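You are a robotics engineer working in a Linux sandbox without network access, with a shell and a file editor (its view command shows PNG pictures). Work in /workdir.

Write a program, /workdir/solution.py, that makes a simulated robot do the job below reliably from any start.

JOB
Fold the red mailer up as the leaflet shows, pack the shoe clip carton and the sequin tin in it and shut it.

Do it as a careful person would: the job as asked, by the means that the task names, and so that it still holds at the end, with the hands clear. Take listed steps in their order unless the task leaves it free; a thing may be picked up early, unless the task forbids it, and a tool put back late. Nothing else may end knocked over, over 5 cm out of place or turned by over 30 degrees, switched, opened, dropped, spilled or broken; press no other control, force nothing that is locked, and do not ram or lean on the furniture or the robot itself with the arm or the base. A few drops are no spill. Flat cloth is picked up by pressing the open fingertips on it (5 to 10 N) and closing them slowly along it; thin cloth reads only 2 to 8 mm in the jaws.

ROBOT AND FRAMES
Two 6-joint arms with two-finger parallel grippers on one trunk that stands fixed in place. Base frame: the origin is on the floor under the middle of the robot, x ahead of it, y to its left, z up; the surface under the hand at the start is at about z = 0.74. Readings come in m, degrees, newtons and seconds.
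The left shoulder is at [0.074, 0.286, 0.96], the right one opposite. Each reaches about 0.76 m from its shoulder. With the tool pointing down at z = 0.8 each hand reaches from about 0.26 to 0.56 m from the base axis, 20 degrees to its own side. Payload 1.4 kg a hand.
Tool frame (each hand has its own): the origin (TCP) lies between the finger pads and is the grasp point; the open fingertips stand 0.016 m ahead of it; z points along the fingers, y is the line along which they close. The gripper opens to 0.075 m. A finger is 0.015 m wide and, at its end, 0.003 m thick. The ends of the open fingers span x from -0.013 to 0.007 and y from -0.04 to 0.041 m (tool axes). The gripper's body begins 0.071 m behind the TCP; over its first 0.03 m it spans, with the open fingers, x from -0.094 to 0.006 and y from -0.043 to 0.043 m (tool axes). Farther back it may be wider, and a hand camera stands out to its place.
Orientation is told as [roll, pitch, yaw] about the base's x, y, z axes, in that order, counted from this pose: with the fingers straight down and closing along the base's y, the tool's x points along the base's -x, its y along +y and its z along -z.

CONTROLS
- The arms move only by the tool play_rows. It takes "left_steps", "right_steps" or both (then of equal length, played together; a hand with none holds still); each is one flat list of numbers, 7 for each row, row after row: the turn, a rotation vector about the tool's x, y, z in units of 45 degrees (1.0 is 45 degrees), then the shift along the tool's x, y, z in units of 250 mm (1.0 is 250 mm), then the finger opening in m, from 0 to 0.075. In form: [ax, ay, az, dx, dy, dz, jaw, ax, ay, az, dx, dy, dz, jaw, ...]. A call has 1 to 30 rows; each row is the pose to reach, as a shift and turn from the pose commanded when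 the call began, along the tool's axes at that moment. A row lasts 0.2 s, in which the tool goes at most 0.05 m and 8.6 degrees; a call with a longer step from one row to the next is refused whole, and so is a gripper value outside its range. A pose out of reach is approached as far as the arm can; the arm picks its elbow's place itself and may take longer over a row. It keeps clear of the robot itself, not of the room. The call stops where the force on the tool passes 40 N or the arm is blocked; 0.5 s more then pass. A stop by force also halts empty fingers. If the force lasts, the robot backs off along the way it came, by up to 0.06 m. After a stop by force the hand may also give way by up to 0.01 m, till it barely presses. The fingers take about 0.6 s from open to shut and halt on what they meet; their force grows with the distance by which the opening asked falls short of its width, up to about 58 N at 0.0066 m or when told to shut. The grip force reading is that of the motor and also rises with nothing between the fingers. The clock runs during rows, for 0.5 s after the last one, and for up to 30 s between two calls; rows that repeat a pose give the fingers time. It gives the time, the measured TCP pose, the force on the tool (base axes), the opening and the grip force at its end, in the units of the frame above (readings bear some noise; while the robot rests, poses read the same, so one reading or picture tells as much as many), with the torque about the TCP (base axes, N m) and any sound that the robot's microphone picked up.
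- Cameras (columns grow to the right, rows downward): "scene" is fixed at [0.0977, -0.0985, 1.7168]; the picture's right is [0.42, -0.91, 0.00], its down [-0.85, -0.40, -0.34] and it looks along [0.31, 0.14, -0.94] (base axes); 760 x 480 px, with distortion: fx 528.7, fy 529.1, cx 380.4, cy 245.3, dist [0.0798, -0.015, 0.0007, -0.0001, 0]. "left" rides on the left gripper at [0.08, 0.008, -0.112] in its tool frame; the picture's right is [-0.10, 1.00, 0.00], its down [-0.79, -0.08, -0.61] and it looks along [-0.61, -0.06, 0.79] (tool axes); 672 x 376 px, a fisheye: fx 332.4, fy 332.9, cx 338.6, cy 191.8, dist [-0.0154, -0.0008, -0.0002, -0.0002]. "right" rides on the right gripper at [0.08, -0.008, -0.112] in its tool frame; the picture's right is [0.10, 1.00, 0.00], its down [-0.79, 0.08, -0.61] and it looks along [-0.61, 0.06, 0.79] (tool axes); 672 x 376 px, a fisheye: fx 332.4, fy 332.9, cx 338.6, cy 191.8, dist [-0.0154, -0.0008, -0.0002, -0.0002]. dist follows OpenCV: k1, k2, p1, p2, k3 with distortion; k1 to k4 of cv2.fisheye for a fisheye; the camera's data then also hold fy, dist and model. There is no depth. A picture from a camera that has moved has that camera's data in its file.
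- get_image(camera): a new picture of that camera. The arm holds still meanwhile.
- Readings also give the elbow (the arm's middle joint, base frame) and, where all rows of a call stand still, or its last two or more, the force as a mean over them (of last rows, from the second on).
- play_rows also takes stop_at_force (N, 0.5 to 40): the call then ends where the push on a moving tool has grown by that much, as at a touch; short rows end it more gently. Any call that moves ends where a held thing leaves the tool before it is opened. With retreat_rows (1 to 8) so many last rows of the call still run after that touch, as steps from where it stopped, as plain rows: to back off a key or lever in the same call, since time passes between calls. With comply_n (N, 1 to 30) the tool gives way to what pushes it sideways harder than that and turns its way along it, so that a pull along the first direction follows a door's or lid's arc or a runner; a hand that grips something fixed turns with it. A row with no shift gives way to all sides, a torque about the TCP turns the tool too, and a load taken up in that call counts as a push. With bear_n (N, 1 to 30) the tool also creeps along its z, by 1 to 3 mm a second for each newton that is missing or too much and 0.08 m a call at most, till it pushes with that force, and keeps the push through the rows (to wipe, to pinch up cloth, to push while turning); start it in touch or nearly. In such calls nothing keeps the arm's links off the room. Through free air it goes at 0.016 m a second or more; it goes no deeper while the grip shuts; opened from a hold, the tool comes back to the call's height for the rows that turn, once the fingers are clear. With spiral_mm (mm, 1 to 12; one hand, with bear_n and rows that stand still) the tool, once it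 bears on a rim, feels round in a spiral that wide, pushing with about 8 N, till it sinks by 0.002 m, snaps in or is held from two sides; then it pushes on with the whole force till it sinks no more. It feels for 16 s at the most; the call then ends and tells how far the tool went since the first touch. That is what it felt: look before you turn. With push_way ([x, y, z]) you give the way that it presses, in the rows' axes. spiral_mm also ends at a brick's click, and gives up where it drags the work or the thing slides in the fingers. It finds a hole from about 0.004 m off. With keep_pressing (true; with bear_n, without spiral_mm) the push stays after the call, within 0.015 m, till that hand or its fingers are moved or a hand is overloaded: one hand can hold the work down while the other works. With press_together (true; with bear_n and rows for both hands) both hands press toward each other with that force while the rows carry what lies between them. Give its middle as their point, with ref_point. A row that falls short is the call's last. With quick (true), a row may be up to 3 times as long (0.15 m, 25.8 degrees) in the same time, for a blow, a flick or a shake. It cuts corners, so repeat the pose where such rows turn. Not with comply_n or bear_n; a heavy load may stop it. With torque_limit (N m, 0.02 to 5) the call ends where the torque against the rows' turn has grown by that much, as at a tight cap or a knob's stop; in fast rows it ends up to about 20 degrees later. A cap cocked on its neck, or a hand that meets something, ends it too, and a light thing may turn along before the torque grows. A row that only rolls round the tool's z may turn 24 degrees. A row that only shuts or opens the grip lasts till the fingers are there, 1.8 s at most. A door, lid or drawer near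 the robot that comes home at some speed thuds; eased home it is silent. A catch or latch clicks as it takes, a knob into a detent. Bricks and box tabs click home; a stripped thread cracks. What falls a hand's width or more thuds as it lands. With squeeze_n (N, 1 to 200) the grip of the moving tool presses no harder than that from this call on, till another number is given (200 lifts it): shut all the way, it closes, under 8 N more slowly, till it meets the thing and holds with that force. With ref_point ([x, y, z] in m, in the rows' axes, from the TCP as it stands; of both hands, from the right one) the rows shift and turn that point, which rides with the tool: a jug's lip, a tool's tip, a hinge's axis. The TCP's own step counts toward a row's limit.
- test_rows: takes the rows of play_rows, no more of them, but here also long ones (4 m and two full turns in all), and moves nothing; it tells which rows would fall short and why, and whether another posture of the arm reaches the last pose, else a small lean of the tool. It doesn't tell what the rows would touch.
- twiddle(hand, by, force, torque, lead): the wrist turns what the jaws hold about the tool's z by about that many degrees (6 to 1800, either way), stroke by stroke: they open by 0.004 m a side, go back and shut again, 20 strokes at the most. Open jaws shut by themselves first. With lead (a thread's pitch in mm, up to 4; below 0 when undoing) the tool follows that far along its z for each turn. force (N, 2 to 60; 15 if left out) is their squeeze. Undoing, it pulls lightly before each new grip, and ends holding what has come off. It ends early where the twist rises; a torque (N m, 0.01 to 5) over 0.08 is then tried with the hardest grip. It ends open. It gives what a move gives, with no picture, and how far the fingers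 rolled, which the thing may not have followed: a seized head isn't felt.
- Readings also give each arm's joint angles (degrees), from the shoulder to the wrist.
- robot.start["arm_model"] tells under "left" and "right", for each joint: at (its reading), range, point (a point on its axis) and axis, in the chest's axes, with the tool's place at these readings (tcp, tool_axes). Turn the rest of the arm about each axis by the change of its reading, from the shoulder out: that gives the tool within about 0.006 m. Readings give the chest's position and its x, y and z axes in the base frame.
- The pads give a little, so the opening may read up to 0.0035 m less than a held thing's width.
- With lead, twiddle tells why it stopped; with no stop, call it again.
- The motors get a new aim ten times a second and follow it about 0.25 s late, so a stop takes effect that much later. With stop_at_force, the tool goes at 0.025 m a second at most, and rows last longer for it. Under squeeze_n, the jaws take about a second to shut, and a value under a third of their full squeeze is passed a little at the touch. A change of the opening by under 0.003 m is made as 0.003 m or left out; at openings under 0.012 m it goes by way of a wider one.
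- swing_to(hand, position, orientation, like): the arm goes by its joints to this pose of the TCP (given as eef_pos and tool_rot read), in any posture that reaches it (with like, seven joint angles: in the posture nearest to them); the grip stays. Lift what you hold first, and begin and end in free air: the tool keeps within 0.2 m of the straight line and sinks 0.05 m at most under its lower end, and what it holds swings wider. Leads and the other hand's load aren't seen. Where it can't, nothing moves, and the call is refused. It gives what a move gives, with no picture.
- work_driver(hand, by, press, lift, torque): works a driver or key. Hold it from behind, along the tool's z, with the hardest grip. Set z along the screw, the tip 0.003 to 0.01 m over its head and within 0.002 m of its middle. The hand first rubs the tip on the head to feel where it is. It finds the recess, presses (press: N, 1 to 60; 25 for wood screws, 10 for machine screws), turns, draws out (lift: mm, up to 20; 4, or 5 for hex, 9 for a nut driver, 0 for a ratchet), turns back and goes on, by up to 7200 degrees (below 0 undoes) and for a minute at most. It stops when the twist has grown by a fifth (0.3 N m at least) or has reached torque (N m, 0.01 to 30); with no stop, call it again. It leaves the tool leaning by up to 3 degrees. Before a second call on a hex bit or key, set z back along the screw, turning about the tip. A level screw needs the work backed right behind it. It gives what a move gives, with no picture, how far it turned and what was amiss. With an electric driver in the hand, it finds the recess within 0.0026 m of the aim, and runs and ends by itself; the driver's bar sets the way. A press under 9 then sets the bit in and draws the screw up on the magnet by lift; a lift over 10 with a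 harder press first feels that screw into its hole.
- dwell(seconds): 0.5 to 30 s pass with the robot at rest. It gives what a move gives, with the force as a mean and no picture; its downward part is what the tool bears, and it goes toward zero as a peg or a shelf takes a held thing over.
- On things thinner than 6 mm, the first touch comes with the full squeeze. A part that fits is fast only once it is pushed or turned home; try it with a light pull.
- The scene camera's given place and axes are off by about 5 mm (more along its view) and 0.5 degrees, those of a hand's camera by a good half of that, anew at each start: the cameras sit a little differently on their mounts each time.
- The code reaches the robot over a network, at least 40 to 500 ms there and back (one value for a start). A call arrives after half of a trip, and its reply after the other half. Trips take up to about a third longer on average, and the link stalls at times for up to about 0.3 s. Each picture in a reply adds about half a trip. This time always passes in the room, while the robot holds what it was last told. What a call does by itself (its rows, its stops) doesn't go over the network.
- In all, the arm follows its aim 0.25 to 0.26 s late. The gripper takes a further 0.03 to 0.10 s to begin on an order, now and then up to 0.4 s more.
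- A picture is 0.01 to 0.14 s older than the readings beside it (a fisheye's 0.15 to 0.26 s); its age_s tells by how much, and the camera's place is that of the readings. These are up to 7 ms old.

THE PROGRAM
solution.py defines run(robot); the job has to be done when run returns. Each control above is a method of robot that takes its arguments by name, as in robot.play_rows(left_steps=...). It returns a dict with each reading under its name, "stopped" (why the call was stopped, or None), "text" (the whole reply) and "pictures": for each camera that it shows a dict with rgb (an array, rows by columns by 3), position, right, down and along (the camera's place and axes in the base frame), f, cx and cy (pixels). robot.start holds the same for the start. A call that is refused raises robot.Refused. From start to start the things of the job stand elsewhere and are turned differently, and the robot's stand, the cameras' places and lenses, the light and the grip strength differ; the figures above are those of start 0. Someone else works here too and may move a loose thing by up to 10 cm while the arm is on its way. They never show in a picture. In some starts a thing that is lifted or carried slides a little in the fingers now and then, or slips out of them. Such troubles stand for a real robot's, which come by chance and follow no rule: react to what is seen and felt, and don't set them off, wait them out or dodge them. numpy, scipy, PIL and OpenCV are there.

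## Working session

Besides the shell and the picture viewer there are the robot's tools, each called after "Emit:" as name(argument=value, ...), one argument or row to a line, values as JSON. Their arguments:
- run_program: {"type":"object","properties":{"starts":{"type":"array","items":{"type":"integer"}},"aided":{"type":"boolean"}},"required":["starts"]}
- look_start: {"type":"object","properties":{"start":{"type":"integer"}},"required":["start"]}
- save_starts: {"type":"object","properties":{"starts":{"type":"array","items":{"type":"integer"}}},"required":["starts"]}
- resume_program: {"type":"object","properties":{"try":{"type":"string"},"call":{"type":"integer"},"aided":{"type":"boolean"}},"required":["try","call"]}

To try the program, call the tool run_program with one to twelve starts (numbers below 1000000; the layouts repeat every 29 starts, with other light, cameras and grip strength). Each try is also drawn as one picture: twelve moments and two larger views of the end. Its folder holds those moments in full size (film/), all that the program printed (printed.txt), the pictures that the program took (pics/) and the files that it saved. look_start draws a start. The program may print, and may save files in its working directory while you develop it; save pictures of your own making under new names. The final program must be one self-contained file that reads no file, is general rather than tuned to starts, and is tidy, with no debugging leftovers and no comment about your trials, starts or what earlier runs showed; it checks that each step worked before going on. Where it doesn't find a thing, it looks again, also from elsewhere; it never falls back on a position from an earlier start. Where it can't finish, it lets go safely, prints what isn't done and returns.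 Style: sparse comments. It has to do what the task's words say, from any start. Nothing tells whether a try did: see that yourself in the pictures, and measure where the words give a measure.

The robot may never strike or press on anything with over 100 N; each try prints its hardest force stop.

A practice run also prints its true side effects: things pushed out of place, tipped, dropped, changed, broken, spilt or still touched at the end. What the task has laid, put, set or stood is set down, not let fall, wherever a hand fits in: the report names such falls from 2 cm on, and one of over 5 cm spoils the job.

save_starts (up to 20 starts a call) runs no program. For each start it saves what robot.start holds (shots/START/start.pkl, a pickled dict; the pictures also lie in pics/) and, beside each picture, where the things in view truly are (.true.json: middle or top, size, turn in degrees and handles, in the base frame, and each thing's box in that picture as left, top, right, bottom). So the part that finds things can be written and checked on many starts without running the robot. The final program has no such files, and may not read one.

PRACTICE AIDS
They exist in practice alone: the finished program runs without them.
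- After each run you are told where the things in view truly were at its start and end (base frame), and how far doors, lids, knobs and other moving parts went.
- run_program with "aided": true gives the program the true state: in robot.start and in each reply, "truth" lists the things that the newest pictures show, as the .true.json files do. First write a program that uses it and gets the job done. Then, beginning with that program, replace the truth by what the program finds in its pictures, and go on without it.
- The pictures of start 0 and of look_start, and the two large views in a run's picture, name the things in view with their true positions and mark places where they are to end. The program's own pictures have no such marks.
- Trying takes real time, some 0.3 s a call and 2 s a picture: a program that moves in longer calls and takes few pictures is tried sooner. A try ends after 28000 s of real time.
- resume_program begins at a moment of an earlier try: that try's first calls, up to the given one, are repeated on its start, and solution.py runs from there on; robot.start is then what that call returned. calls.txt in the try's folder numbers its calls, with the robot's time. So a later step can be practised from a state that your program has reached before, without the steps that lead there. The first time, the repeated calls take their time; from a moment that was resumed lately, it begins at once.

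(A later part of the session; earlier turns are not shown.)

```bash
cd /workdir; cat src/a_core.py
```

```text
import cv2
import numpy as np
from scipy.ndimage import map_coordinates
from scipy.spatial.transform import Rotation

# Millimetres, newtons and degrees throughout; only joint vectors are in radians.
X, Y, Z = np.eye(3)
TABLE = 740.0
DOWN = np.diag([-1.0, 1.0, -1.0])
TIP = np.array([0.0, 0.0, 16.0])
OPEN = 75.0
JOINTS = [0, 1, 3, 4, 5, 6]
STIFFNESS = np.array([80e3, 80e3, 80e3, 10e3, 10e3, 10e3])
LAG = np.array([0, 0, 0, 0.4, 0.4, 0.4])
PLAY = np.radians([0.16, 0.12, 0, 0, 0.1, 0.04])
SAG = np.radians([0, 0.07, 0, 0.33, 0.2, 0]) * 14e-3
MOUNT = {'left': ([80.1, 7.8, -127.6], [-28.45, -31.37, 91.77]),
         'right': ([79.9, -7.8, -127.6], [-30.57, -27.72, 81.09])}


class Failed(Exception):
    pass


def spin(axis, angle):
    x, y, z = axis
    c, s = np.cos(angle), np.sin(angle)
    k = 1 - c
    return np.array([[c + x * x * k, x * y * k - z * s, x * z * k + y * s],
                     [x * y * k + z * s, c + y * y * k, y * z * k - x * s],
                     [x * z * k - y * s, y * z * k + x * s, c + z * z * k]])


def rot(axis, degrees):
    return spin(axis, np.radians(degrees))


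def exp(degrees):
    angle = np.linalg.norm(degrees)
    return rot(np.asarray(degrees) / angle, angle) if angle > 1e-10 else np.eye(3)


def log(R):
    w = np.array([R[2, 1] - R[1, 2], R[0, 2] - R[2, 0], R[1, 0] - R[0, 1]]) / 2
    s, c = np.linalg.norm(w), (np.trace(R) - 1) / 2
    if c < -0.9:
        return Rotation.from_matrix(R).as_rotvec(degrees=True)
    return np.degrees(w * np.arctan2(s, c) / s if s > 1e-12 else w)


def wrap(degrees):
    return (degrees + 180) % 360 - 180


def stance(yaw=0.0, lean=0.0, toward=0.0):
    """Tool axes: fingers down, turned by yaw, the wrist leaning toward a bearing."""
    a = np.radians(toward)
    return rot([-np.sin(a), np.cos(a), 0], lean) @ rot(Z, yaw) @ DOWN


def aimed(way, across):
    """Tool axes: fingers along way, closing as nearly as may be along across."""
    y = across - (across @ way) * way
    y /= np.linalg.norm(y)
    return np.c_[np.cross(y, way), y, way]


class Arm:
    """Kinematics of the fingertips.

    errors: joint offsets (6), shift (3) and tilt (2) of the stand, camera mount (6), local rest (6).
    """

    def __init__(self, start, name):
        model = start['arm_model'][name]
        chest = np.array(start['chest position'])
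        self.name, self.side = name, 1 if name == 'left' else -1
        self.zero = np.radians(model['at'])[JOINTS]
        self.limits = np.radians(model['range'])[JOINTS]
        self.points = (np.array(model['point'])[JOINTS] + chest) * 1e3
        axes = np.array(model['axis'])[JOINTS]
        self.axes = axes / np.linalg.norm(axes, axis=1)[:, None]
        self.tool = Rotation.from_matrix(np.array(model['tool_axes']).T).as_matrix()
        self.tip = (np.array(model['tcp']) + chest) * 1e3 + self.tool @ TIP
        self.errors = np.zeros(23)
        self.slack = np.radians([[0.4, 1.4, 0.9, 0.9, 0.8, 0.7]] * 2)
        self.lead = np.zeros(6)
        self.load = np.zeros(6)
        self.read(start)
        self.sent = self.q.copy()
        self.adrift = True
        self.aim = self.pose()
        self.jaw = min(self.width, OPEN)

    def read(self, reply):
        n = self.name
        R = Rotation.from_euler('xyz', reply[n + '_tool_rot'], degrees=True).as_matrix() @ DOWN
        p = np.array(reply[n + '_eef_pos']) * 1e3 + R @ TIP
        self.q = self.inverse(p, R, np.radians(reply[n + '_joint angles'])[JOINTS])[0]
        self.width = reply[n + '_width'] * 1e3
        self.force, self.grip = np.array(reply[n + '_ft_force']), reply[n + '_grasp_force']

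    def forward(self, q):
        R, t = np.eye(3), np.zeros(3)
        axes, points = np.empty((6, 3)), np.empty((6, 3))
        for i in range(6):
            axes[i], points[i] = R @ self.axes[i], R @ self.points[i] + t
            R = R @ spin(self.axes[i], q[i] - self.zero[i])
            t = points[i] - R @ self.points[i]
        return R @ self.tip + t, R @ self.tool, axes, points

    def torques(self, q, load):
        p, _, axes, points = self.forward(q)
        return np.cross(axes, p - points) @ load[:3] + axes @ load[3:]

    def band(self):
        """How far each joint's command has to run ahead of it."""
        return self.lead * np.where(self.lead > 0, *self.slack)

    def lacking(self):
        """The push that would take the fingertips the rest of the way to their aim."""
        J = np.array([self.torques(self.q, np.r_[e, 0, 0, 0]) for e in np.eye(3)])
        return np.linalg.solve(J / STIFFNESS @ J.T, self.aim[0] - self.pose()[0])

    def inverse(self, p, R, q, margin=-0.05, offset=0.0):
        low, high = self.limits[:, 0] + margin, self.limits[:, 1] - margin
        for _ in range(40):
            at, turn, axes, points = self.forward(q + offset)
            miss = np.r_[p - at, 100 * np.radians(log(R @ turn.T))]
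            if miss @ miss < 1e-4:
                break
            J = np.vstack([np.cross(axes, at - points).T, 100 * axes.T])
            pull = J.T @ miss
            J[:, ((q <= low) & (pull < 0)) | ((q >= high) & (pull > 0))] = 0
            step = np.linalg.solve(J.T @ J + 10 * np.eye(6), J.T @ miss)
            if np.abs(step).max() < 1e-5:
                break
            q = np.clip(q + step * min(1, 0.4 / np.abs(step).max()), low, high)
        return q, np.linalg.norm(miss)

    def offset(self, q, errors):
        p, R, axes, points = self.forward(q)
        return np.radians(errors[:6]) - SAG * np.cross(axes, p - 130 * R[:, 2] - points)[:, 2]

    def pose(self, q=None, errors=None):
        """Where the fingertips truly are."""
        q = self.q - PLAY * self.lead if q is None else q
        e = self.errors if errors is None else errors
        p, R = self.forward(q + self.offset(q, e))[:2]
        tilt = exp([e[9], e[10], 0])
        return self.points[0] + tilt @ (p - self.points[0]) + e[6:9] + e[17:20], exp(e[20:]) @ tilt @ R

    def solve(self, p, R, q):
        e = self.errors
        tilt = exp([e[9], e[10], 0])
        p = self.points[0] + tilt.T @ (p - self.points[0] - e[6:9] - e[17:20])
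        return self.inverse(p, tilt.T @ exp(e[20:]).T @ R, q, 0.045, self.offset(q, e))

    def camera(self, p, R, errors):
        place, turn = MOUNT[self.name]
        return p + R @ (place + errors[11:14]), R @ exp(errors[14:17]) @ exp(turn)


class To:
    """A waypoint of the fingertips; what is left out stays. load is a push, or a push and a moment."""

    def __init__(self, p=None, R=None, jaw=None, load=None, step=None):
        self.p, self.R, self.jaw, self.step = p, R, jaw, step
        self.load = None if load is None else np.r_[load, np.zeros(6)][:6]


class Rig:
    def __init__(self, robot):
        self.robot = robot
        self.left, self.right = self.arms = [Arm(robot.start, n) for n in ('left', 'right')]
        self.heard = ''

    def note(self, reply):
        for arm in self.arms:
            arm.read(reply)
        self.heard += ' '.join(line for line in reply['text'].split('\n')
                               if not line.startswith(('clock', 'left_', 'right_', 'chest', 'left joints', 'right joints')))
        return reply

    def wait(self, seconds=0.5):
        self.note(self.robot.dwell(seconds=seconds))

    def anchor(self, arm):
        """Make the commanded pose known again, in free air."""
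        q = arm.q
        p, R = arm.forward(q)[:2]
        self.note(self.robot.swing_to(
            hand=arm.name, position=((p - R @ TIP) / 1e3).tolist(),
            orientation=Rotation.from_matrix(R @ DOWN).as_euler('xyz', degrees=True).tolist()))
        arm.sent, arm.adrift = q, False
        arm.lead, arm.load, arm.aim = np.zeros(6), np.zeros(6), arm.pose()

    def sample(self, paths, step):
        last = {arm: (*arm.aim, arm.jaw, arm.load) for arm in paths}
        rows = {arm: [] for arm in paths}
        for i in range(max(map(len, paths.values()))):
            goal, count = {}, 1
            for arm, path in paths.items():
                w = path[i] if i < len(path) else To()
                goal[arm] = [old if new is None else new
                             for old, new in zip(last[arm], (w.p, w.R, w.jaw, w.load))]
                pace = w.step or step
                far = np.linalg.norm(goal[arm][0] - last[arm][0]) / pace
                turn = np.linalg.norm(log(last[arm][1].T @ goal[arm][1])) / min(7, pace / 2)
                count = max(count, int(np.ceil(max(far, turn) - 0.05)))
            for arm in paths:
                (p, R, _, load), (p1, R1, jaw, load1) = last[arm], goal[arm]
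                w = log(R.T @ R1)
                rows[arm] += [(p + (p1 - p) * f, R @ exp(w * f), jaw, load + (load1 - load) * f)
                              for f in np.arange(1, count + 1) / count]
            last = goal
        return rows

    def move(self, paths, step=30.0, hold=0, **options):
        """Play the waypoints, leading each joint by its friction's dead band."""
        rows = self.sample(paths, step)
        wanted, plan = {}, {arm: [] for arm in paths}
        for arm in paths:
            q, wanted[arm], arm.miss = arm.q, [], 0
            for p, R, _, _ in rows[arm]:
                q, miss = arm.solve(p, R, q)
                arm.miss = max(arm.miss, miss)
                wanted[arm].append(q)
        at = {arm: arm.solve(*arm.aim, arm.q)[0] if arm.load.any() else arm.q for arm in paths}
        begin = dict(at)
        jaw = {arm: arm.jaw for arm in paths}
        push = {arm: arm.torques(arm.q, arm.load) / STIFFNESS for arm in paths}
        for k in range(len(rows[arm])):
            reverse = False
            for arm in paths:
                change = wanted[arm][k] - at[arm]
                lead = np.where(np.abs(change) > 0.002, np.sign(change), arm.lead)
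                reverse |= bool(np.any((lead != arm.lead)[:3] & (np.abs(change)[:3] > 0.005)))
                arm.lead = lead
            if reverse and step < 15:
                for arm in paths:
                    plan[arm].append((at[arm] + arm.band() + push[arm], jaw[arm]))
            for arm in paths:
                q = wanted[arm][k]
                ahead = LAG * (wanted[arm][min(k + 1, len(rows[arm]) - 1)] - q)
                at[arm] = np.where(np.abs(q - at[arm]) > 0.002, q, at[arm])
                jaw[arm], push[arm] = rows[arm][k][2], arm.torques(q, rows[arm][k][3]) / STIFFNESS
                plan[arm].append((at[arm] + arm.band() + arm.lead * PLAY + push[arm] + ahead, jaw[arm]))
        for arm in paths:
            plan[arm] += plan[arm][-1:] * hold
            p, R, arm.jaw, arm.load = rows[arm][-1]
            arm.aim, arm.travel = (p, R), wanted[arm][-1] - begin[arm]
        return self.play(plan, options)

    def play(self, plan, options):
        poses = {arm: [(arm.sent, arm.jaw)] for arm in plan}
        for k in range(len(next(iter(plan.values())))):
            parts = 1
            for arm in plan:
                (p, R), (p1, R1) = (arm.forward(q)[:2] for q in (poses[arm][-1][0], plan[arm][k][0]))
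                parts = max(parts, np.linalg.norm(p1 - p - (R1 - R) @ TIP) / 46, np.linalg.norm(log(R.T @ R1)) / 8)
            parts = int(np.ceil(parts))
            for arm in plan:
                q, (q1, jaw) = poses[arm][-1][0], plan[arm][k]
                q1 = np.clip(q1, arm.limits[:, 0] + 0.005, arm.limits[:, 1] - 0.005)
                poses[arm] += [(q + (q1 - q) * (i + 1) / parts, jaw) for i in range(parts)]
        for first in range(1, len(poses[arm]), 30):
            steps = {}
            for arm in plan:
                p0, R0 = arm.forward(arm.sent)[:2]
                steps[arm.name + '_steps'] = flat = []
                for arm.sent, jaw in poses[arm][first:first + 30]:
                    p, R = arm.forward(arm.sent)[:2]
                    flat += np.r_[log(R0.T @ R) / 45, R0.T @ (p - p0 - (R - R0) @ TIP) / 250, jaw / 1e3].tolist()
            reply = self.note(self.robot.play_rows(**steps, **options))
            short = [arm for arm in self.arms if reply['stopped'] or arm.name + ' hand out of reach' in reply['text']]
            for arm in short:
                arm.sent, arm.aim, arm.adrift = arm.q.copy(), arm.pose(), True
                arm.lead, arm.load = np.zeros(6), np.zeros(6)
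            if short:
                return False
        return True

    def learn(self, arm, gain=0.3, least=0.03):
        """After a move through free air: adapt the dead bands to what was left over."""
        sure = (np.abs(arm.travel) > least) & (np.sign(arm.travel) == arm.lead)
        seen = np.clip((arm.sent - arm.q) * arm.lead, 0.002, 0.045)
        arm.slack = arm.slack + gain * (seen - arm.slack) * (sure & (arm.lead == [[1], [-1]]))

    def settle(self, *arms, within=1.2):
        for _ in range(3):
            arms = [arm for arm in arms if np.linalg.norm(arm.pose()[0] - arm.aim[0]) > within]
            for arm in arms:
                self.learn(arm, 0.7, 0.002)
            if arms:
                self.move({arm: [To()] for arm in arms}, 4)
```

```bash
cd /workdir; cat src/b_vis.py
```

```text
CARD = 2.7


class Panel:
    """One flat part of the blank: u runs toward the lid, v to the left."""

    def __init__(self, name, parent, pivot, outward, outline, cuts):
        self.name, self.parent = name, parent
        self.pivot = np.array([*pivot, 0.0])
        self.axis = np.cross([*outward, 0.0], Z)
        self.outline = np.array([[*p, 0.0] for p in outline])
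        ends = np.roll(self.outline, -1, 0)
        along = ends - self.outline
        self.normals = np.cross(along, Z) / np.linalg.norm(along, axis=1)[:, None]
        self.normals *= np.sign(((self.outline - self.outline.mean(0)) * self.normals).sum(1))[:, None]
        points, normals, cut = [], [], []
        for a, d, n, kind in zip(self.outline, along, self.normals, cuts):
            count = int(np.linalg.norm(d) / 4) if kind != '-' else 0
            points += [a + d * (i + 0.5) / count for i in range(count)]
            normals += [n] * count
            cut += [kind == 'c'] * count
        self.rim, self.rim_normals = np.reshape(points, (-1, 3)), np.reshape(normals, (-1, 3))
        self.cut = np.array(cut, bool)


def make_panels():
    def both(half):
        return half + [(u, -v) for u, v in half[::-1]]

    panels = [
        Panel('base', None, (0, 0), (1, 0), both([(-51.5, 88.2), (51.5, 88.2)]), 'ffff'),
        Panel('front', 'base', (-51.5, 0), (-1, 0), both([(-110, 11), (-110, 85), (-51.5, 85)]), 'cfffc-'),
        Panel('back', 'base', (51.5, 0), (1, 0), both([(51.5, 85), (110.2, 85)]), 'ffff'),
        Panel('lid', 'back', (110.2, 0), (1, 0), both([(110.2, 77.2), (210, 77.2)]), 'fff-'),
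        Panel('tuck', 'lid', (210, 0), (1, 0), both([(210, 72.4), (245, 72.1), (257, 65.3), (263, 52)]), 'ccccccc-')]
    for s, side in (1, 'left '), (-1, 'right '):
        def add(name, parent, v, outline, cuts):
            parent = parent if parent in ('base', 'front', 'back', 'lid') else side + parent
            panels.append(Panel(side + name, parent, (0, s * v), (0, s), [(u, s * w) for u, w in outline], cuts))

        ear = [(54.5, 85), (55.8, 132.2), (92, 132.2), (106.7, 108), (108.2, 85)]
        add('front ear', 'front', 85, [(-u, v) for u, v in ear], 'cccc-')
        add('back ear', 'back', 85, ear, 'cccc-')
        add('outer', 'base', 88.2, [(-52.4, 88.2), (-52.4, 147.3), (52.4, 147.3), (52.4, 88.2)], 'cfc-')
        add('top', 'outer', 147.3, [(-48, 147.3), (-48, 154.1), (48, 154.1), (48, 147.3)], 'cfc-')
        add('inner', 'top', 154.1, [(-47.8, 154.1), (-45.8, 211.4), (-11, 211.4), (11, 211.4), (45.8, 211.4),
                                    (47.8, 154.1)], 'cc-cc-')
        add('wing', 'lid', 77.2, [(113, 77.2), (114, 82), (124, 101), (138, 116.8), (160, 126.5), (186, 126.5),
                                  (203, 77.2)], '-ccccc-')
    return {panel.name: panel for panel in panels}


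PANELS = make_panels()
CREASES = list(PANELS)[1:]


def unfold(place, angles):
    """The pose (R, t) of every panel, for the base's place (x, y, yaw) and the creases' angles."""
    poses = {'base': (rot(Z, place[2]), np.array([place[0], place[1], TABLE + CARD / 2]))}
    for name, angle in zip(CREASES, angles):
        panel = PANELS[name]
        R, t = poses[panel.parent]
        turned = R @ rot(panel.axis, angle)
        poses[name] = turned, t + (R - turned) @ panel.pivot
    return poses


def hand_hulls(p, R, jaw, side):
    """Convex parts of a hand, as corner points."""
    def block(xs, ys, zs):
        return [(x, y, z) for x in xs for y in ys for z in zs]

    parts = [block((-94, 6), (-43, 43), (-75, -96)), block((-73, -15), (-29, 29), (-96, -200)),
             block((64, 98), (8 * side - 16, 8 * side + 16), (-122, -156)) + block((0,), (-10, 10), (-125, -145))]
    for s in (-1, 1):
        y = s * jaw / 2
        parts.append(block((-5, 6), (y, y + 3 * s), (0,)) + block((-50, 6), (y, y + 11 * s), (-40,))
                     + block((-80, 6), (y, y + 22 * s), (-65, -75)))
    return [p + np.array(part) @ R.T for part in parts]


class View:
    APEX = np.array([[6.0, -39.6, -0.2], [6.0, 39.6, -0.2]])

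    def __init__(self, picture, arm=None):
        self.data, self.arm, self.rgb = picture, arm, picture['rgb']
        if arm:
            self.q, self.width = arm.q - PLAY * arm.lead, arm.width
        self.given = np.array(picture['position']) * 1e3, Rotation.from_matrix(
            np.array([picture['right'], picture['down'], picture['along']]).T).as_matrix()
        image = self.rgb.astype(np.float32) + 6
        self.redness = np.clip(3 * (0.72 - image[..., 1] / image[..., 0]), 0, 1)
        self.light = np.log(image[..., 0])

    def camera(self, errors):
        if self.arm:
            return self.arm.camera(*self.arm.pose(self.q, errors), errors)
        return self.given[0] + errors[:3], exp(errors[3:]) @ self.given[1]

    def lens(self, q):
        d = self.data
        k = d['dist']
        if d['model'] == 'fisheye':
            r = np.hypot(q[..., 0], q[..., 1]) + 1e-12
            t = np.arctan2(r, q[..., 2])
            t2 = t * t
            s = t * (1 + t2 * (k[0] + t2 * (k[1] + t2 * (k[2] + t2 * k[3])))) / r
            x, y = q[..., 0] * s, q[..., 1] * s
        else:
            z = np.maximum(q[..., 2], 1.0)
            a, b = q[..., 0] / z, q[..., 1] / z
            r2 = np.minimum(a * a + b * b, 2.0)
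            s = 1 + r2 * (k[0] + r2 * (k[1] + r2 * k[4]))
            x = a * s + 2 * k[2] * a * b + k[3] * (r2 + 2 * a * a)
            y = b * s + k[2] * (r2 + 2 * b * b) + 2 * k[3] * a * b
        return np.stack([d['f'] * x + d['cx'], d['fy'] * y + d['cy']], -1)

    def project(self, points):
        return self.lens((points - self.c) @ self.C)

    def apexes(self, errors):
        c, C = self.arm.camera(np.zeros(3), np.eye(3), errors)
        return self.lens((self.APEX - c) @ C)

    def fingertips(self):
        """Pixels of the two open fingertips, or None."""
        if not self.arm or self.width < OPEN - 1:
            return None
        found = []
        for x, y in np.round(self.apexes(np.zeros(23))).astype(int):
            patch = cv2.resize(self.rgb[y - 28:y + 32, x - 28:x + 28].max(2).astype(np.float32),
                               None, fx=4, fy=4, interpolation=cv2.INTER_CUBIC)
            dark, light = np.percentile(patch[-40:], 8), np.percentile(patch[:60], 25)
            labels = cv2.connectedComponents((patch < (dark + light) / 2).astype(np.uint8))[1]
            ys, xs = np.nonzero(labels == np.bincount(labels[-1], minlength=2)[1:].argmax() + 1)
            if light - dark < 40 or not len(ys):
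                return None
            span = xs[ys == ys.min() + 8]
            if ys.min() < 4 or not 0 < len(span) < 50:
                return None
            found.append([x - 28.5 + (span.mean() + 0.5) / 4, y - 28.5 + ys.min() / 4])
        return np.array(found)

    def screen(self, arms):
        """Mark the pixels that the robot's own parts cover."""
        self.covered = np.zeros(self.light.shape, np.uint8)
        ball = np.array([(x, y, z) for x in (-30, 30) for y in (-30, 30) for z in (-30, 30)])
        for arm in arms:
            p, R = arm.pose()
            hulls = hand_hulls(p, R, arm.width, arm.side)
            joints = arm.forward(arm.q)[3]
            if arm is self.arm:
                hulls = hulls[:1] + hulls[3:]
            else:
                hulls += [np.r_[a + ball, b + ball] for a, b in zip(joints[1:5], joints[2:])]
            for hull in hulls:
                hull = ((hull[:, None] + hull) / 2).reshape(-1, 3)
                hull = hull[(hull - self.c) @ self.C[:, 2] > 10]
                if len(hull):
                    cv2.fillConvexPoly(self.covered, cv2.convexHull(self.project(hull).astype(np.int32)), 1)
        self.covered = cv2.dilate(self.covered, np.ones((9, 9), np.uint8)).astype(np.float32)

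    def edges(self, poses, names):
        """The visible edge points of the red faces, with their pixels and outward pixel normals."""
        P, N, T, owner, cut = [], [], [], [], []
        for name in names:
            panel, (R, t) = PANELS[name], poses[name]
            facing = (self.c - t - R @ panel.outline.mean(0)) @ R[:, 2]
            if abs(facing) < 8:
                continue
            P.append((panel.rim + np.sign(facing) * CARD / 2 * Z) @ R.T + t)
            N.append(panel.rim_normals @ R.T)
            T.append(np.cross(R[:, 2], N[-1]))
            owner += [list(PANELS).index(name)] * len(panel.rim)
            cut.append(panel.cut)
        if not P:
            return None
        P, N, T, cut, owner = *map(np.concatenate, (P, N, T, cut)), np.array(owner)
        uv = self.project(P)
        n = (self.project(P + T) - uv)[:, ::-1] * [1, -1]
        n /= np.linalg.norm(n, axis=1)[:, None] + 1e-9
        n *= np.sign(((self.project(P + N) - uv) * n).sum(1))[:, None]
        ray = P - self.c
        far = np.linalg.norm(ray, axis=1)
        across = np.cross(T, ray / far[:, None])
        across *= np.sign((across * N).sum(1))[:, None]
        hidden = self.depth(P - across, poses) < far - 3
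        backed = np.isfinite(self.depth(P + 2.5 * across, poses))
        pale = cut & (-(N * ray).sum(1) / far * CARD * self.data['f'] / far > 1.5)
        pixel = np.clip(uv.round().astype(int), 0, np.array(self.light.shape[::-1]) - 1)
        ok = ~hidden & (np.abs(pixel - uv).max(1) < 1) & (self.covered[pixel[:, 1], pixel[:, 0]] == 0)
        ok &= ray @ self.C[:, 2] > 0
        return P[ok], uv[ok], n[ok], owner[ok], (pale | ~backed)[ok]

    def depth(self, points, poses):
        """How far the rays through these points run till they meet the mailer."""
        rays = points - self.c
        rays /= np.linalg.norm(rays, axis=1)[:, None]
        nearest = np.full(len(rays), np.inf)
        for name, panel in PANELS.items():
            R, t = poses[name]
            eye, ways = (self.c - t) @ R, rays @ R
            far = (np.sign(eye[2]) * CARD / 2 - eye[2]) / (ways[:, 2] + 1e-12)
            spot = eye + far[:, None] * ways
            inside = (spot @ panel.normals.T < (panel.outline * panel.normals).sum(1) + 0.3).all(1) & (far > 0)
            nearest = np.where(inside, np.minimum(nearest, far), nearest)
        return nearest

    def contrast(self, uv, n, clear, s):
        """How much each place along the normals looks like the edge of a red face."""
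        def sample(image, shift):
            at = uv[:, None] + (s + shift)[..., None] * n[:, None]
            return map_coordinates(image, at[..., ::-1].transpose(2, 0, 1), order=1, cval=np.nan)

        inside, outside = sample(self.redness, -1.2), sample(self.redness, 1.2)
        step = np.abs(sample(self.light, -1.2) - sample(self.light, 1.2))
        score = np.maximum(inside - outside, 0) + ~clear[:, None] * np.minimum(1.5 * step, 0.6) * inside * outside
        return np.nan_to_num(score * (sample(self.covered, 0) == 0))


class Belief:
    """One Kalman filter for the arms' and cameras' errors, the mailer's place and its creases."""
    SCENE, PLACE, ANGLES = slice(46, 52), slice(52, 55), slice(55, 55 + len(CREASES))
    LOCAL = np.array([0.7, 0.7, 0.5, 0.14, 0.14, 0.14])

    def __init__(self, arms):
        self.arms = arms
        spread = np.r_[0.5, 1.2, 0.7, 4, 2.5, 2.5, 20, 15, 15, 0.7, 1, 3, 3, 3, 0.35, 0.35, 0.35, self.LOCAL]
        self.P = np.diag(np.r_[spread, spread, 5, 5, 7, 0.5, 0.5, 0.5, 10, 10, 3, np.full(len(CREASES), 0.3)] ** 2)
        self.x = np.zeros(len(self.P))
        for arm in arms:
            part = self.part(arm)
            arm.errors = self.x[part]
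            H = self.slopes(lambda e: arm.pose(np.radians([25, 35, 90, 55, 85, 0]), e)[0], arm.errors)
            gain = self.P[part, part] @ H.T
            self.P[part, part] -= gain @ np.linalg.solve(H @ gain + 8 ** 2 * np.eye(3), gain.T)
        self.place, self.angles = self.x[self.PLACE], self.x[self.ANGLES]

    def part(self, arm):
        return slice(0, 23) if arm is self.arms[0] else slice(23, 46) if arm else self.SCENE

    @staticmethod
    def slopes(function, x):
        zero = function(x)
        return np.array([(function(x + d) - zero) * 100 for d in np.eye(len(x)) / 100]).T

    def reset(self, index, value, spread):
        self.P[index, :] = self.P[:, index] = 0
        index = np.arange(len(self.x))[index]
        self.x[index], self.P[index, index] = value, np.square(spread)

    def sensitivity(self, view, poses, P, uv, n, owner):
        """How far each edge pixel moves along its normal with each number of the state."""
        g = np.array([((view.project(P + d) - uv) * n).sum(1) * 10 for d in np.eye(3) / 10]).T
        part = self.part(view.arm)

        def camera(e):
            c, C = view.camera(e)
            return np.r_[c, np.radians(log(C @ view.C.T))]

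        H = np.zeros((len(P), len(self.x)))
        H[:, part] = -np.c_[g, np.cross(P - view.c, g)] @ self.slopes(camera, self.x[part])
        H[:, self.PLACE] = np.c_[g[:, :2], np.radians(np.cross(P - poses['base'][1], g)[:, 2])]
        for i, name in enumerate(PANELS):
            own = owner == i
            while name != 'base' and own.any():
                panel, (R, t) = PANELS[name], poses[name]
                lever = np.cross(P[own] - t - R @ panel.pivot, g[own]) @ (R @ panel.axis)
                H[own, self.ANGLES.start + CREASES.index(name)] = np.radians(lever)
                name = panel.parent
        return H

    def update(self, view):
        """Fit the state to a picture. Returns, for each panel, its matched and its expected edge points."""
        part = self.part(view.arm)
        if view.arm:
            self.reset(slice(part.stop - 6, part.stop), 0, self.LOCAL)
        prior, firm = self.x.copy(), np.linalg.inv(self.P)
        base, pull = firm.copy(), np.zeros(len(prior))
        tips = view.fingertips()
        if tips is not None:
            H = np.zeros((4, len(prior)))
            H[:, part] = self.slopes(lambda e: view.apexes(e).ravel(), prior[part])
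            base += H.T @ H
            pull = H.T @ (tips - view.apexes(prior[part])).ravel()
        view.c, view.C = view.camera(self.x[part])
        view.screen(self.arms)
        for share in 1, 1, 0.6, 0.4, 0.25, 0.15, 0.08, 0.04, 0, 0:
            poses = unfold(self.place, self.angles)
            P, uv, n, owner, clear = view.edges(poses, PANELS)
            if len(P) < 10:
                self.x[:] = prior
                return np.zeros((2, len(PANELS)))
            H = self.sensitivity(view, poses, P, uv, n, owner)
            width = np.minimum(2.5 * np.sqrt(((H @ self.P) * H).sum(1)), 45) * share + 3
            s = np.arange(-width.max() - 1, width.max() + 1.1, 0.5)
            score = view.contrast(uv, n, clear, s)
            k = (score * (1 - 0.4 * np.abs(s) / width[:, None]) * (np.abs(s) < width[:, None])).argmax(1)
            k, i = np.clip(k, 1, len(s) - 2), np.arange(len(k))
            a, b, c = score[i, k - 1], score[i, k], score[i, k + 1]
            d = s[k] + 0.5 * np.clip(0.5 * (a - c) / (a - 2 * b + c - 1e-9), -1, 1)
            trust = (b > 0.2) * np.where(clear, 1, 0.3) / 1.5 ** 2
            change, scale = np.zeros(len(prior)), width / 4
            for _ in range(6):
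                w = trust / (1 + ((d - H @ change) / scale) ** 2) / np.maximum(1, scale / 2)
                info = base + H.T @ (H * w[:, None])
                change = np.linalg.solve(info, H.T @ (w * d) + pull - base @ (self.x - prior))
            self.x += change
            view.c, view.C = view.camera(self.x[part])
        self.P = np.linalg.inv(info)
        good = (trust > 0) & (np.abs(d - H @ change) < 1.5)
        view.fit = uv, good, clear
        return np.array([np.bincount(owner[clear & m], minlength=len(PANELS)) for m in (good, clear)])
```

```bash
cd /workdir; cat src/c_job.py src/d_fold.py src/x_dev.py
```

```text
# Work on the mailer is written for the left arm in the mailer's own axes (u, v, height above
# the table) and mirrored for the right arm, so v always grows toward the arm's own side.
STATION = np.array([0.0, 240.0, 110.0])


def vec(*parts):
    return np.array(parts, float)


def sin(degrees):
    return np.sin(np.radians(degrees))


def cos(degrees):
    return np.cos(np.radians(degrees))


def keyed(t, *rows):
    rows = np.array(rows, float)
    return [np.interp(t, rows[:, 0], column) for column in rows.T[1:]]


def hand(yaw, back=0.0, out=0.0):
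    """Tool axes, the wrist leaning back toward the robot and out toward the arm's own side."""
    return rot(Y, -back) @ rot(X, -out) @ stance(yaw)


def rod(lean, bearing):
    return stance(bearing - 90, lean, bearing)


def slant(T, sweep, toe):
    """A way in from the side, swept toward the crease of a panel with the axes T and toed in toward it."""
    return T @ [-cos(toe) * sin(sweep), -cos(toe) * cos(sweep), sin(toe)]


def behind(w, by):
    return To(w.p - by * w.R[:, 2], w.R, w.jaw)


def unloaded(shape, *stops):
    return [To(w.p, w.R, w.jaw, 0 * Z) for w in (shape(t)[0] for t in stops)]


def press(u, v, push):
    return [To(vec(u, v, 10), step=12), To(vec(u, v, 3), step=4), To(load=-push * Z / 2), To(load=-push * Z)]


def against(name, point, R, angles, moment):
    """Shut fingers on the outside of a panel, turning it about its crease."""
    panel = PANELS[name]
    T, t = unfold((0, 0, 0), [angles.get(crease, 0) for crease in CREASES])[name]
    t = t - TABLE * Z
    p = T @ [*point, -CARD / 2] + t
    f = np.linspace(0, 1, 60)[:, None, None]
    skin = np.concatenate([(h[:4] * (1 - f) + h[4:8] * f).reshape(-1, 3) for h in hand_hulls(p, R, 0, 1)[3:]])
    skin = (skin - t) @ T
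    over = (skin @ panel.normals.T < (panel.outline * panel.normals).sum(1)).all(1)
    lever = np.linalg.norm(np.cross(panel.axis, [*point, 0] - panel.pivot))
    return To(p - T[:, 2] * (skin[over, 2].max() + CARD / 2), R, 0, moment / lever * T[:, 2]), T, angles


class Hands(Rig):
    """Moves in the mailer's axes."""

    def __init__(self, robot):
        super().__init__(robot)
        self.belief = Belief(self.arms)

    def other(self, arm):
        return self.arms[arm is self.left]

    def axes(self, arm):
        return rot(Z, self.belief.place[2]) * [1, arm.side, 1]

    def world(self, arm, w):
        B, origin = self.axes(arm), np.r_[self.belief.place[:2], TABLE]
        return To(None if w.p is None else origin + B @ w.p, None if w.R is None else B @ w.R * [1, arm.side, 1], w.jaw,
                  None if w.load is None else np.r_[B @ w.load[:3], arm.side * B @ w.load[3:]], w.step)

    def aim(self, arm):
        B, origin = self.axes(arm), np.r_[self.belief.place[:2], TABLE]
        return To(B.T @ (arm.aim[0] - origin), B.T @ arm.aim[1] * [1, arm.side, 1])

    def crease(self, arm, name):
        return CREASES.index(name.replace('left', arm.name))

    def angle(self, arm, name):
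        return self.belief.angles[self.crease(arm, name)]

    def expect(self, arm, angles, spread=3.0):
        for name, angle in angles.items():
            self.belief.reset([self.belief.ANGLES.start + self.crease(arm, name)], angle, spread)

    def demand(self, condition, trouble):
        if not condition:
            raise Failed(trouble)

    def go(self, paths, step=30.0, hold=0, **options):
        paths = {arm: [self.world(arm, w) for w in path] for arm, path in paths.items()}
        self.demand(self.move(paths, step, hold, **options), 'a move was cut short')

    def ready(self, arm, R, jaw):
        """Waypoints that turn the hand well clear of the mailer."""
        return [To(STATION), To(R=R, jaw=jaw)]

    def leave(self, arm, height=75.0):
        """Waypoints that take a hand up from where it presses, and out to the side."""
        p = self.aim(arm).p
        return [To(load=0 * Z), To(p + 10 * Z, step=10), To(vec(p[0], p[1] + 10, height)), To(vec(0, STATION[1], height))]

    def park(self, *arms):
        self.go({arm: self.ready(arm, hand(-10, 0, 35), OPEN) for arm in arms or self.arms}, hold=2)

    def sweep(self, arm, shape, stops, limit=2.0, step=10.0):
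        """Follow a panel round its crease; what the fingertips lag behind is made up by a harder push."""
        extra = np.zeros(3)
        for start, end in zip(stops, stops[1:]):
            path = []
            for t in np.linspace(start, end, int(abs(end - start) // 8) + 2)[1:]:
                w, T, angles = shape(t)
                w.load[:3] += T @ extra
                path.append(w)
            self.go({arm: path}, step)
            extra = np.clip(extra + 0.7 * (self.axes(arm) @ T).T @ arm.lacking(), -limit, limit)

    def prise(self, arm, pin, way, R, rolls, squeeze=24):
        """Pin the card with one finger, catch its edge with the other and roll the hand to lift that edge."""
        def rolled(angle, width, jaw=None):
            T = rot(np.cross(way, Z), angle)
            half = width / 2 * T @ way
            at = vec(*pin, CARD + 6 * abs(R[2, 0])) + half + (71 - width) / 2 * way * (angle > 0)
            return To(at, T @ R, jaw, np.r_[-20 * Z, np.cross(half, 20 * Z) * (1 if angle > 0 else 0.2)])

        w = rolled(-2, OPEN)
        self.go({arm: self.ready(arm, w.R, OPEN) + [To(vec(*w.p[:2], 80)), To(w.p + 30 * Z, step=12)]}, hold=2)
        self.look(arm)
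        self.go({arm: [To(w.p + 7 * Z, w.R)]}, 6)
        self.settle(arm)
        self.go({arm: [To(w.p, step=4), w]}, hold=1)
        self.go({arm: [rolled(-2, 71, jaw=0)]}, hold=5, squeeze_n=squeeze)
        for angle in rolls:
            self.go({arm: [rolled(angle, max(arm.width, 50))]}, 6)
            self.demand(arm.width > 38, 'the edge slipped from under the finger')

    def let_go(self, arm):
        load = np.r_[self.axes(arm).T @ arm.load[:3], arm.side * self.axes(arm).T @ arm.load[3:]]
        w = self.aim(arm)
        self.go({arm: [To(load=load / 4), To(jaw=min(OPEN, max(arm.width, 50) + 6), load=0 * Z), To(), To(w.p - 15 * w.R[:, 2], step=8),
                       To(w.p - 15 * w.R[:, 2] + 60 * Z, step=20)]})


class Folder(Hands):
    def front_wall(self):
        pusher, holder = self.right, self.left
        self.prise(holder, (-36.5, 40), -X, hand(-90), (7, 14, 21, 28, 35))
        self.wait(3)
        self.let_go(holder)
        self.expect(holder, {'front': 14})
        R, H = hand(-92, 27, 42), hand(-30, -16, 38)

        def shape(t):
            r, over = keyed(t, (70, 58.5, 13), (100, 47, 0))
            moment, skew = keyed(t, (rest, 0, 35), (36, 380, 25), (70, 270, 8), (100, 270, 0), (150, 270, -20))
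            T = rot(Y, t)
            edge = vec(-51.5, 55, CARD / 2) + T @ [-r, 0, -CARD / 2]
            tip = edge + min(over, (edge[2] - 11) / -R[2, 2]) * R[:, 2]
            return To(tip + 25 * R[:, 1], R, 50, moment / r * T @ [sin(skew) / cos(skew), 0, 1]), T, {'front': t}

        self.go({holder: [To(vec(0, 60, 100), H, 0), To(vec(12, 15, 50))] + press(12, 15, 20),
                 pusher: self.ready(pusher, R, OPEN) + [To(vec(-90, 150, 110)), To(vec(-100, 60, 70))]}, hold=2)
        self.look(pusher)
        rest = self.angle(pusher, 'front')
        w, = unloaded(shape, rest)
        self.go({pusher: [To(w.p + [-12, 0, 25], jaw=50), To(w.p + [-10, 0, 0], step=5)]})
        self.settle(pusher)
        self.sweep(pusher, shape, [rest, 25, 38, 55, 78, 102, 125, 142, 150])
        self.wait(3)
        self.go({pusher: unloaded(shape, 140, 120, 100, 75)}, 12)
        self.expect(holder, {'front': 85})
        self.go({pusher: [behind(self.aim(pusher), 60), To(vec(-70, 200, 110))], holder: self.leave(holder, 90)})
        self.park()

    def back_wall(self):
        lifter, holder = self.left, self.right

        def lift(t, rest=0):
            r, v, sweep, toe, moment, skew = keyed(
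                t, (0, 100, 62, -32, -20, 0, 0), (12, 101, 61, -22, -22, 380, 0), (30, 103, 59, -6, -23, 380, 0),
                (45, 104, 58, 7, -19, 340, 0), (70, 104, 58, 20, -6, 270, 0), (90, 104, 58, 24, 4, 270, 0),
                (120, 100, 58, 22, 14, 270, 8))
            T = rot(Y, -t)
            R = aimed(slant(T, sweep, toe), -rot(Y, -min(t, 21 + 0.7 * t))[:, 2])
            tip = np.maximum(vec(51.5, v, CARD / 2) + T @ [r, 0, -CARD / 2], [-99, 0, 3.3])
            moment *= np.clip((t - rest) / (rest + 1), 0, 1)
            return To(tip - OPEN / 2 * R[:, 1], R, OPEN, moment / r * T @ [-sin(skew), 0, 1]), T, {'back': t}

        def shove(t):
            r, v, sweep, toe, moment, skew = keyed(
                t, (52, 100, 58, 27, 0, 0, 0), (66, 100, 55, 25, 2, 0, 0), (90, 85, 50, 25, 10, 110, 5),
                (120, 56, 45, 25, 26, 265, 18), (140, 52, 45, 18, 38, 400, 18), (150, 52, 45, 14, 42, 480, 15))
            T = rot(Y, -t)
            way = slant(T, sweep, toe)
            R = aimed(way, np.cross(way, T[:, 2]))
            tip = vec(51.5, v, CARD / 2) + T @ [r, 0, -CARD / 2] - 6 * R[:, 0]
            return To(tip, R, 0, moment / r * T @ [-sin(skew), 0, 1]), T, {'back': t}

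        w, = unloaded(lift, 0)
        outside = w.p - 62 * w.R[:, 2] * [1, 1, 0]
        self.go({lifter: self.ready(lifter, w.R, OPEN) + [To(outside + 50 * Z), To(outside + 3 * Z, step=8)]}, hold=1)
        self.prise(holder, (37.5, 92), X, hand(-90, 0, 22), [6], squeeze=17)
        self.expect(holder, {'back': 9})
        self.go({lifter: [To(w.p + 2 * Z)]}, 14, hold=1)
        self.let_go(holder)
        self.go({holder: [To(vec(6, 75, 70), hand(-95, 0, 28), 0), To(vec(6, 62, 30))] + press(6, 62, 20)}, hold=1)
        self.sweep(lifter, lift, [0, 15, 35, 60, 80], limit=1.5)
        self.go({lifter: unloaded(lift, 70, 55, 42)}, 16)
        self.expect(holder, {'back': 42})
        self.go({holder: self.leave(holder)[:3] + [To(vec(0, 190, 60), hand(-90, 0, 30), OPEN)] + press(0, 190, 18)}, hold=1)
        self.sweep(lifter, lambda t: lift(t, 40), [42, 62, 80, 100, 120], limit=1.5)
        self.go({lifter: unloaded(lift, 108, 92, 76, 62)}, 16)
        self.expect(holder, {'back': 60})
        self.go({lifter: [behind(self.aim(lifter), 90)]})
        w, = unloaded(shove, 52)
        self.go({lifter: [To(self.aim(lifter).p + 20 * Y, jaw=0), behind(w, 90), To(w.p, step=16)]})
        self.sweep(lifter, shove, [55, 85, 108, 128, 140, 146])
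        self.wait(3)
        self.go({lifter: unloaded(shove, 135, 120, 105, 90, 72)}, 16)
        self.expect(holder, {'back': 80})
        self.go({lifter: [behind(self.aim(lifter), 100), To(vec(70, 220, 130))], holder: self.leave(holder)})
        self.park()

    def carry(self, arm, goal):
        """Slide the mailer to another place by its front wall."""
        lean = 90 - self.angle(arm, 'front')
        at = vec(-51.5 - 30 * sin(lean), 45, 30)
        self.go({arm: self.ready(arm, hand(-90, lean, 15), 45) + [To(at + 50 * Z), To(at, step=12)]}, hold=1)
        self.go({arm: [To(jaw=0)]}, hold=3, squeeze_n=15)
        self.demand(0.5 < arm.width < 6, 'the front wall is not between the fingers')
        w = self.aim(arm)
        self.belief.reset(self.belief.PLACE, goal, [4, 4, 2])
        self.go({arm: [To(w.p + Z, w.R)]}, 8, hold=1)
        self.go({arm: [To(jaw=30), To(), To(), To(w.p + 50 * Z, step=15), To(vec(-20, STATION[1], 90))]})
        self.park(arm)

    def hold_floor(self, arm, push=14):
        self.go({arm: self.ready(arm, hand(-90, 0, 25), 30) + [To(vec(0, 62, 80))] + press(0, 50, push)}, hold=1)

    def ear(self, arm, wall):
        name, ahead = 'left %s ear' % wall, 1 if wall == 'back' else -1
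        upright, rest = self.angle(arm, wall), self.angle(arm, name)

        def shape(t):
            bearing = np.interp(t, [30, 140], [92, 128]) if wall == 'back' else np.interp(t, [0, 110], [108, 122])
            moment = np.interp(t - rest, [0, 15, 35, 80], [0, 100, 100, 75])
            return against(name, (66 * ahead, 121), rod(np.interp(t, [60, 140], [55, 58]), bearing),
                           {wall: upright, name: t}, moment)

        w, T, _ = shape(rest)
        w = To(w.p - 8 * T[:, 2], w.R, 0)
        self.go({arm: self.ready(arm, w.R, 0) + [behind(w, 70), To(w.p, step=10)]})
        self.sweep(arm, shape, [rest, 30, 60, 90, 120, 145], limit=1)
        self.wait(2)
        back = unloaded(shape, 130, 110, 90, 65)
        self.expect(arm, {name: 75})
        self.go({arm: back + [behind(back[-1], 70)]}, 14)


import re, pickle, os, sys, time, copy
np.set_printoptions(precision=1, suppress=True, linewidth=220)
def ab(n): return ''.join(w[0] for w in n.split()) if ' ' in n else n[:2]
def ang(base=None,**k):
    a=np.zeros(16) if base is None else np.array(base,float)
    for n,v in k.items(): a[[ab(c) for c in CREASES].index(n)]=v
    return a
def ii(p): return '[%s]'%' '.join('%d'%round(x) for x in p)
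TRUE={n:'red mailer '+(n+' wall' if n in('front','back') or n.endswith(('outer','inner')) else n.replace('top','wall top').replace('wing','lid wing').replace('tuck','tuck flap')) for n in CREASES}
class Spy:
    def __init__(s,robot):
        s._r=robot; s.start=robot.start; s.Refused=robot.Refused; s.truth={}; s.fresh=[]; s.n=0; s.clock=0; s.take(robot.start); s.shots=[]; s.last=np.zeros(16); s.lastp=np.zeros(4); s.text=''
    def take(s,r):
        s.clock=r.get('clock',s.clock); s.text=r['text']
        if 'truth' in r:
            for t in r['truth']: s.truth[t['name']]=t
            s.fresh=[t['name'] for t in r['truth']]
        return r
    def __getattr__(s,k):
        def f(**a):
            s.n+=1; return s.take(getattr(s._r,k)(**a))
        return f
    def place(s):
        m=s.truth['red mailer']; return np.array([m['centre'][0]*1e3,m['centre'][1]*1e3,wrap(m['yaw']+90)])
    def now(s): return np.array([s.truth[TRUE[n]]['now'] if TRUE[n] in s.truth else 0 for n in CREASES])
    def news(s):
        if 'red mailer' not in s.truth: return ''
        a=s.now(); k=np.abs(a-s.last)>1.5; s.last=np.where(k,a,s.last); p=np.r_[s.place(),s.truth['red mailer'].get('tilt') or 0]
        t=' '.join('%s%.0f'%(ab(n),x) for n,x,c in zip(CREASES,a,k) if c)
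        if np.abs(p-s.lastp).max()>1.5: s.lastp=p; t+=' box'+ii(p)
        return t
class Dev(Folder):
    def __init__(g,robot):
        if robot.start['clock']>0: g.restore(Spy(robot))
        else: super().__init__(Spy(robot))
        g.L,g.R=g.arms; g.quiet=True
    def save(g):
        pickle.dump(dict(arms=[a.__dict__ for a in g.arms],x=g.belief.x,P=g.belief.P,truth=g.robot.truth,n=g.robot.n,clock=g.robot.clock,more=getattr(g,'more',{})),open('state_%d.pkl'%g.robot.n,'wb'))
    def restore(g,spy):
        import base64; s=pickle.loads(base64.b64decode(STATE)); g.robot=spy; spy.n=s['n']; spy.truth={**s['truth'],**spy.truth}; g.heard=''
        g.left,g.right=g.arms=[Arm.__new__(Arm) for _ in 'lr']; g.more=s.get('more',{})
        for a,d in zip(g.arms,s['arms']): a.__dict__.update(d); a.slack=a.slack*np.ones((2,1))
        g.belief=Belief(g.arms); g.belief.x[:]=s['x']; g.belief.P=s['P']
        if abs(s['clock']-spy.clock)>2: print('CLOCK',s['clock'],spy.clock)
    def where(g):
        f=sys._getframe(2); o=[]
        while f and f.f_code.co_name!='run':
            if f.f_code.co_name not in('go','wait','move','look'): o.append(f.f_code.co_name)
            f=f.f_back
        return o[0] if o else 'run'
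    def tell(g,tag,arms=(),force=False):
        t=''; news=g.robot.news(); heard=re.sub(r'stops so far: \d+, the hardest at \d+ N','',g.heard).strip()[:130]
        for a in arms:
            e=g.axes(a).T@(a.pose()[0]-a.aim[0]); t+=' %s%se%s'%(a.name[0],ii(g.aim(a).p),ii(e))+(' MISS%.0f'%a.miss if getattr(a,'miss',0)>1 else '')+(' w%.1f'%a.width if abs(a.width-a.jaw)>2 else '')
            force|=np.abs(e).max()>9 or getattr(a,'miss',0)>1
        g.save()
        if news or heard or force or not g.quiet: print('#%d %s%s | %s %s'%(g.robot.n,tag,t,news,heard))
        g.heard=''
    def move(g,paths,*a,**k):
        ok=super().move(paths,*a,**k); g.tell(g.where(),list(paths)); return ok
    def wait(g,s=.5): super().wait(s); g.tell('wait')
    def shoot(g,arm=None):
        name=arm.name if arm else 'scene'; v=View(g.robot.get_image(camera=name)['pictures'][name],arm); b=g.belief
        g.robot.shots.append(dict(n=g.robot.n,name=name,x=b.x.copy(),P=b.P.copy(),arms=[(a.q,a.lead,a.width) for a in g.arms],truth=copy.deepcopy(g.robot.truth),fresh=g.robot.fresh,now=g.robot.now()))
        pickle.dump(g.robot.shots,open('shots.pkl','wb')); return v
    def look(g,*arms):
        b=g.belief; t=''
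        for i,a in enumerate(arms):
            v=g.shoot(a)
            if not i:
                b.reset(b.ANGLES,g.robot.now(),2); b.reset(b.PLACE,g.robot.place()+g.more.get('off',[1.7,-7,.2]),[4,4,1.5])
            t+=ii(b.update(v).sum(1))
        g.more['off']=b.place-g.robot.place(); g.tell('look %s off%s'%(t,g.more['off']),force=True)
```

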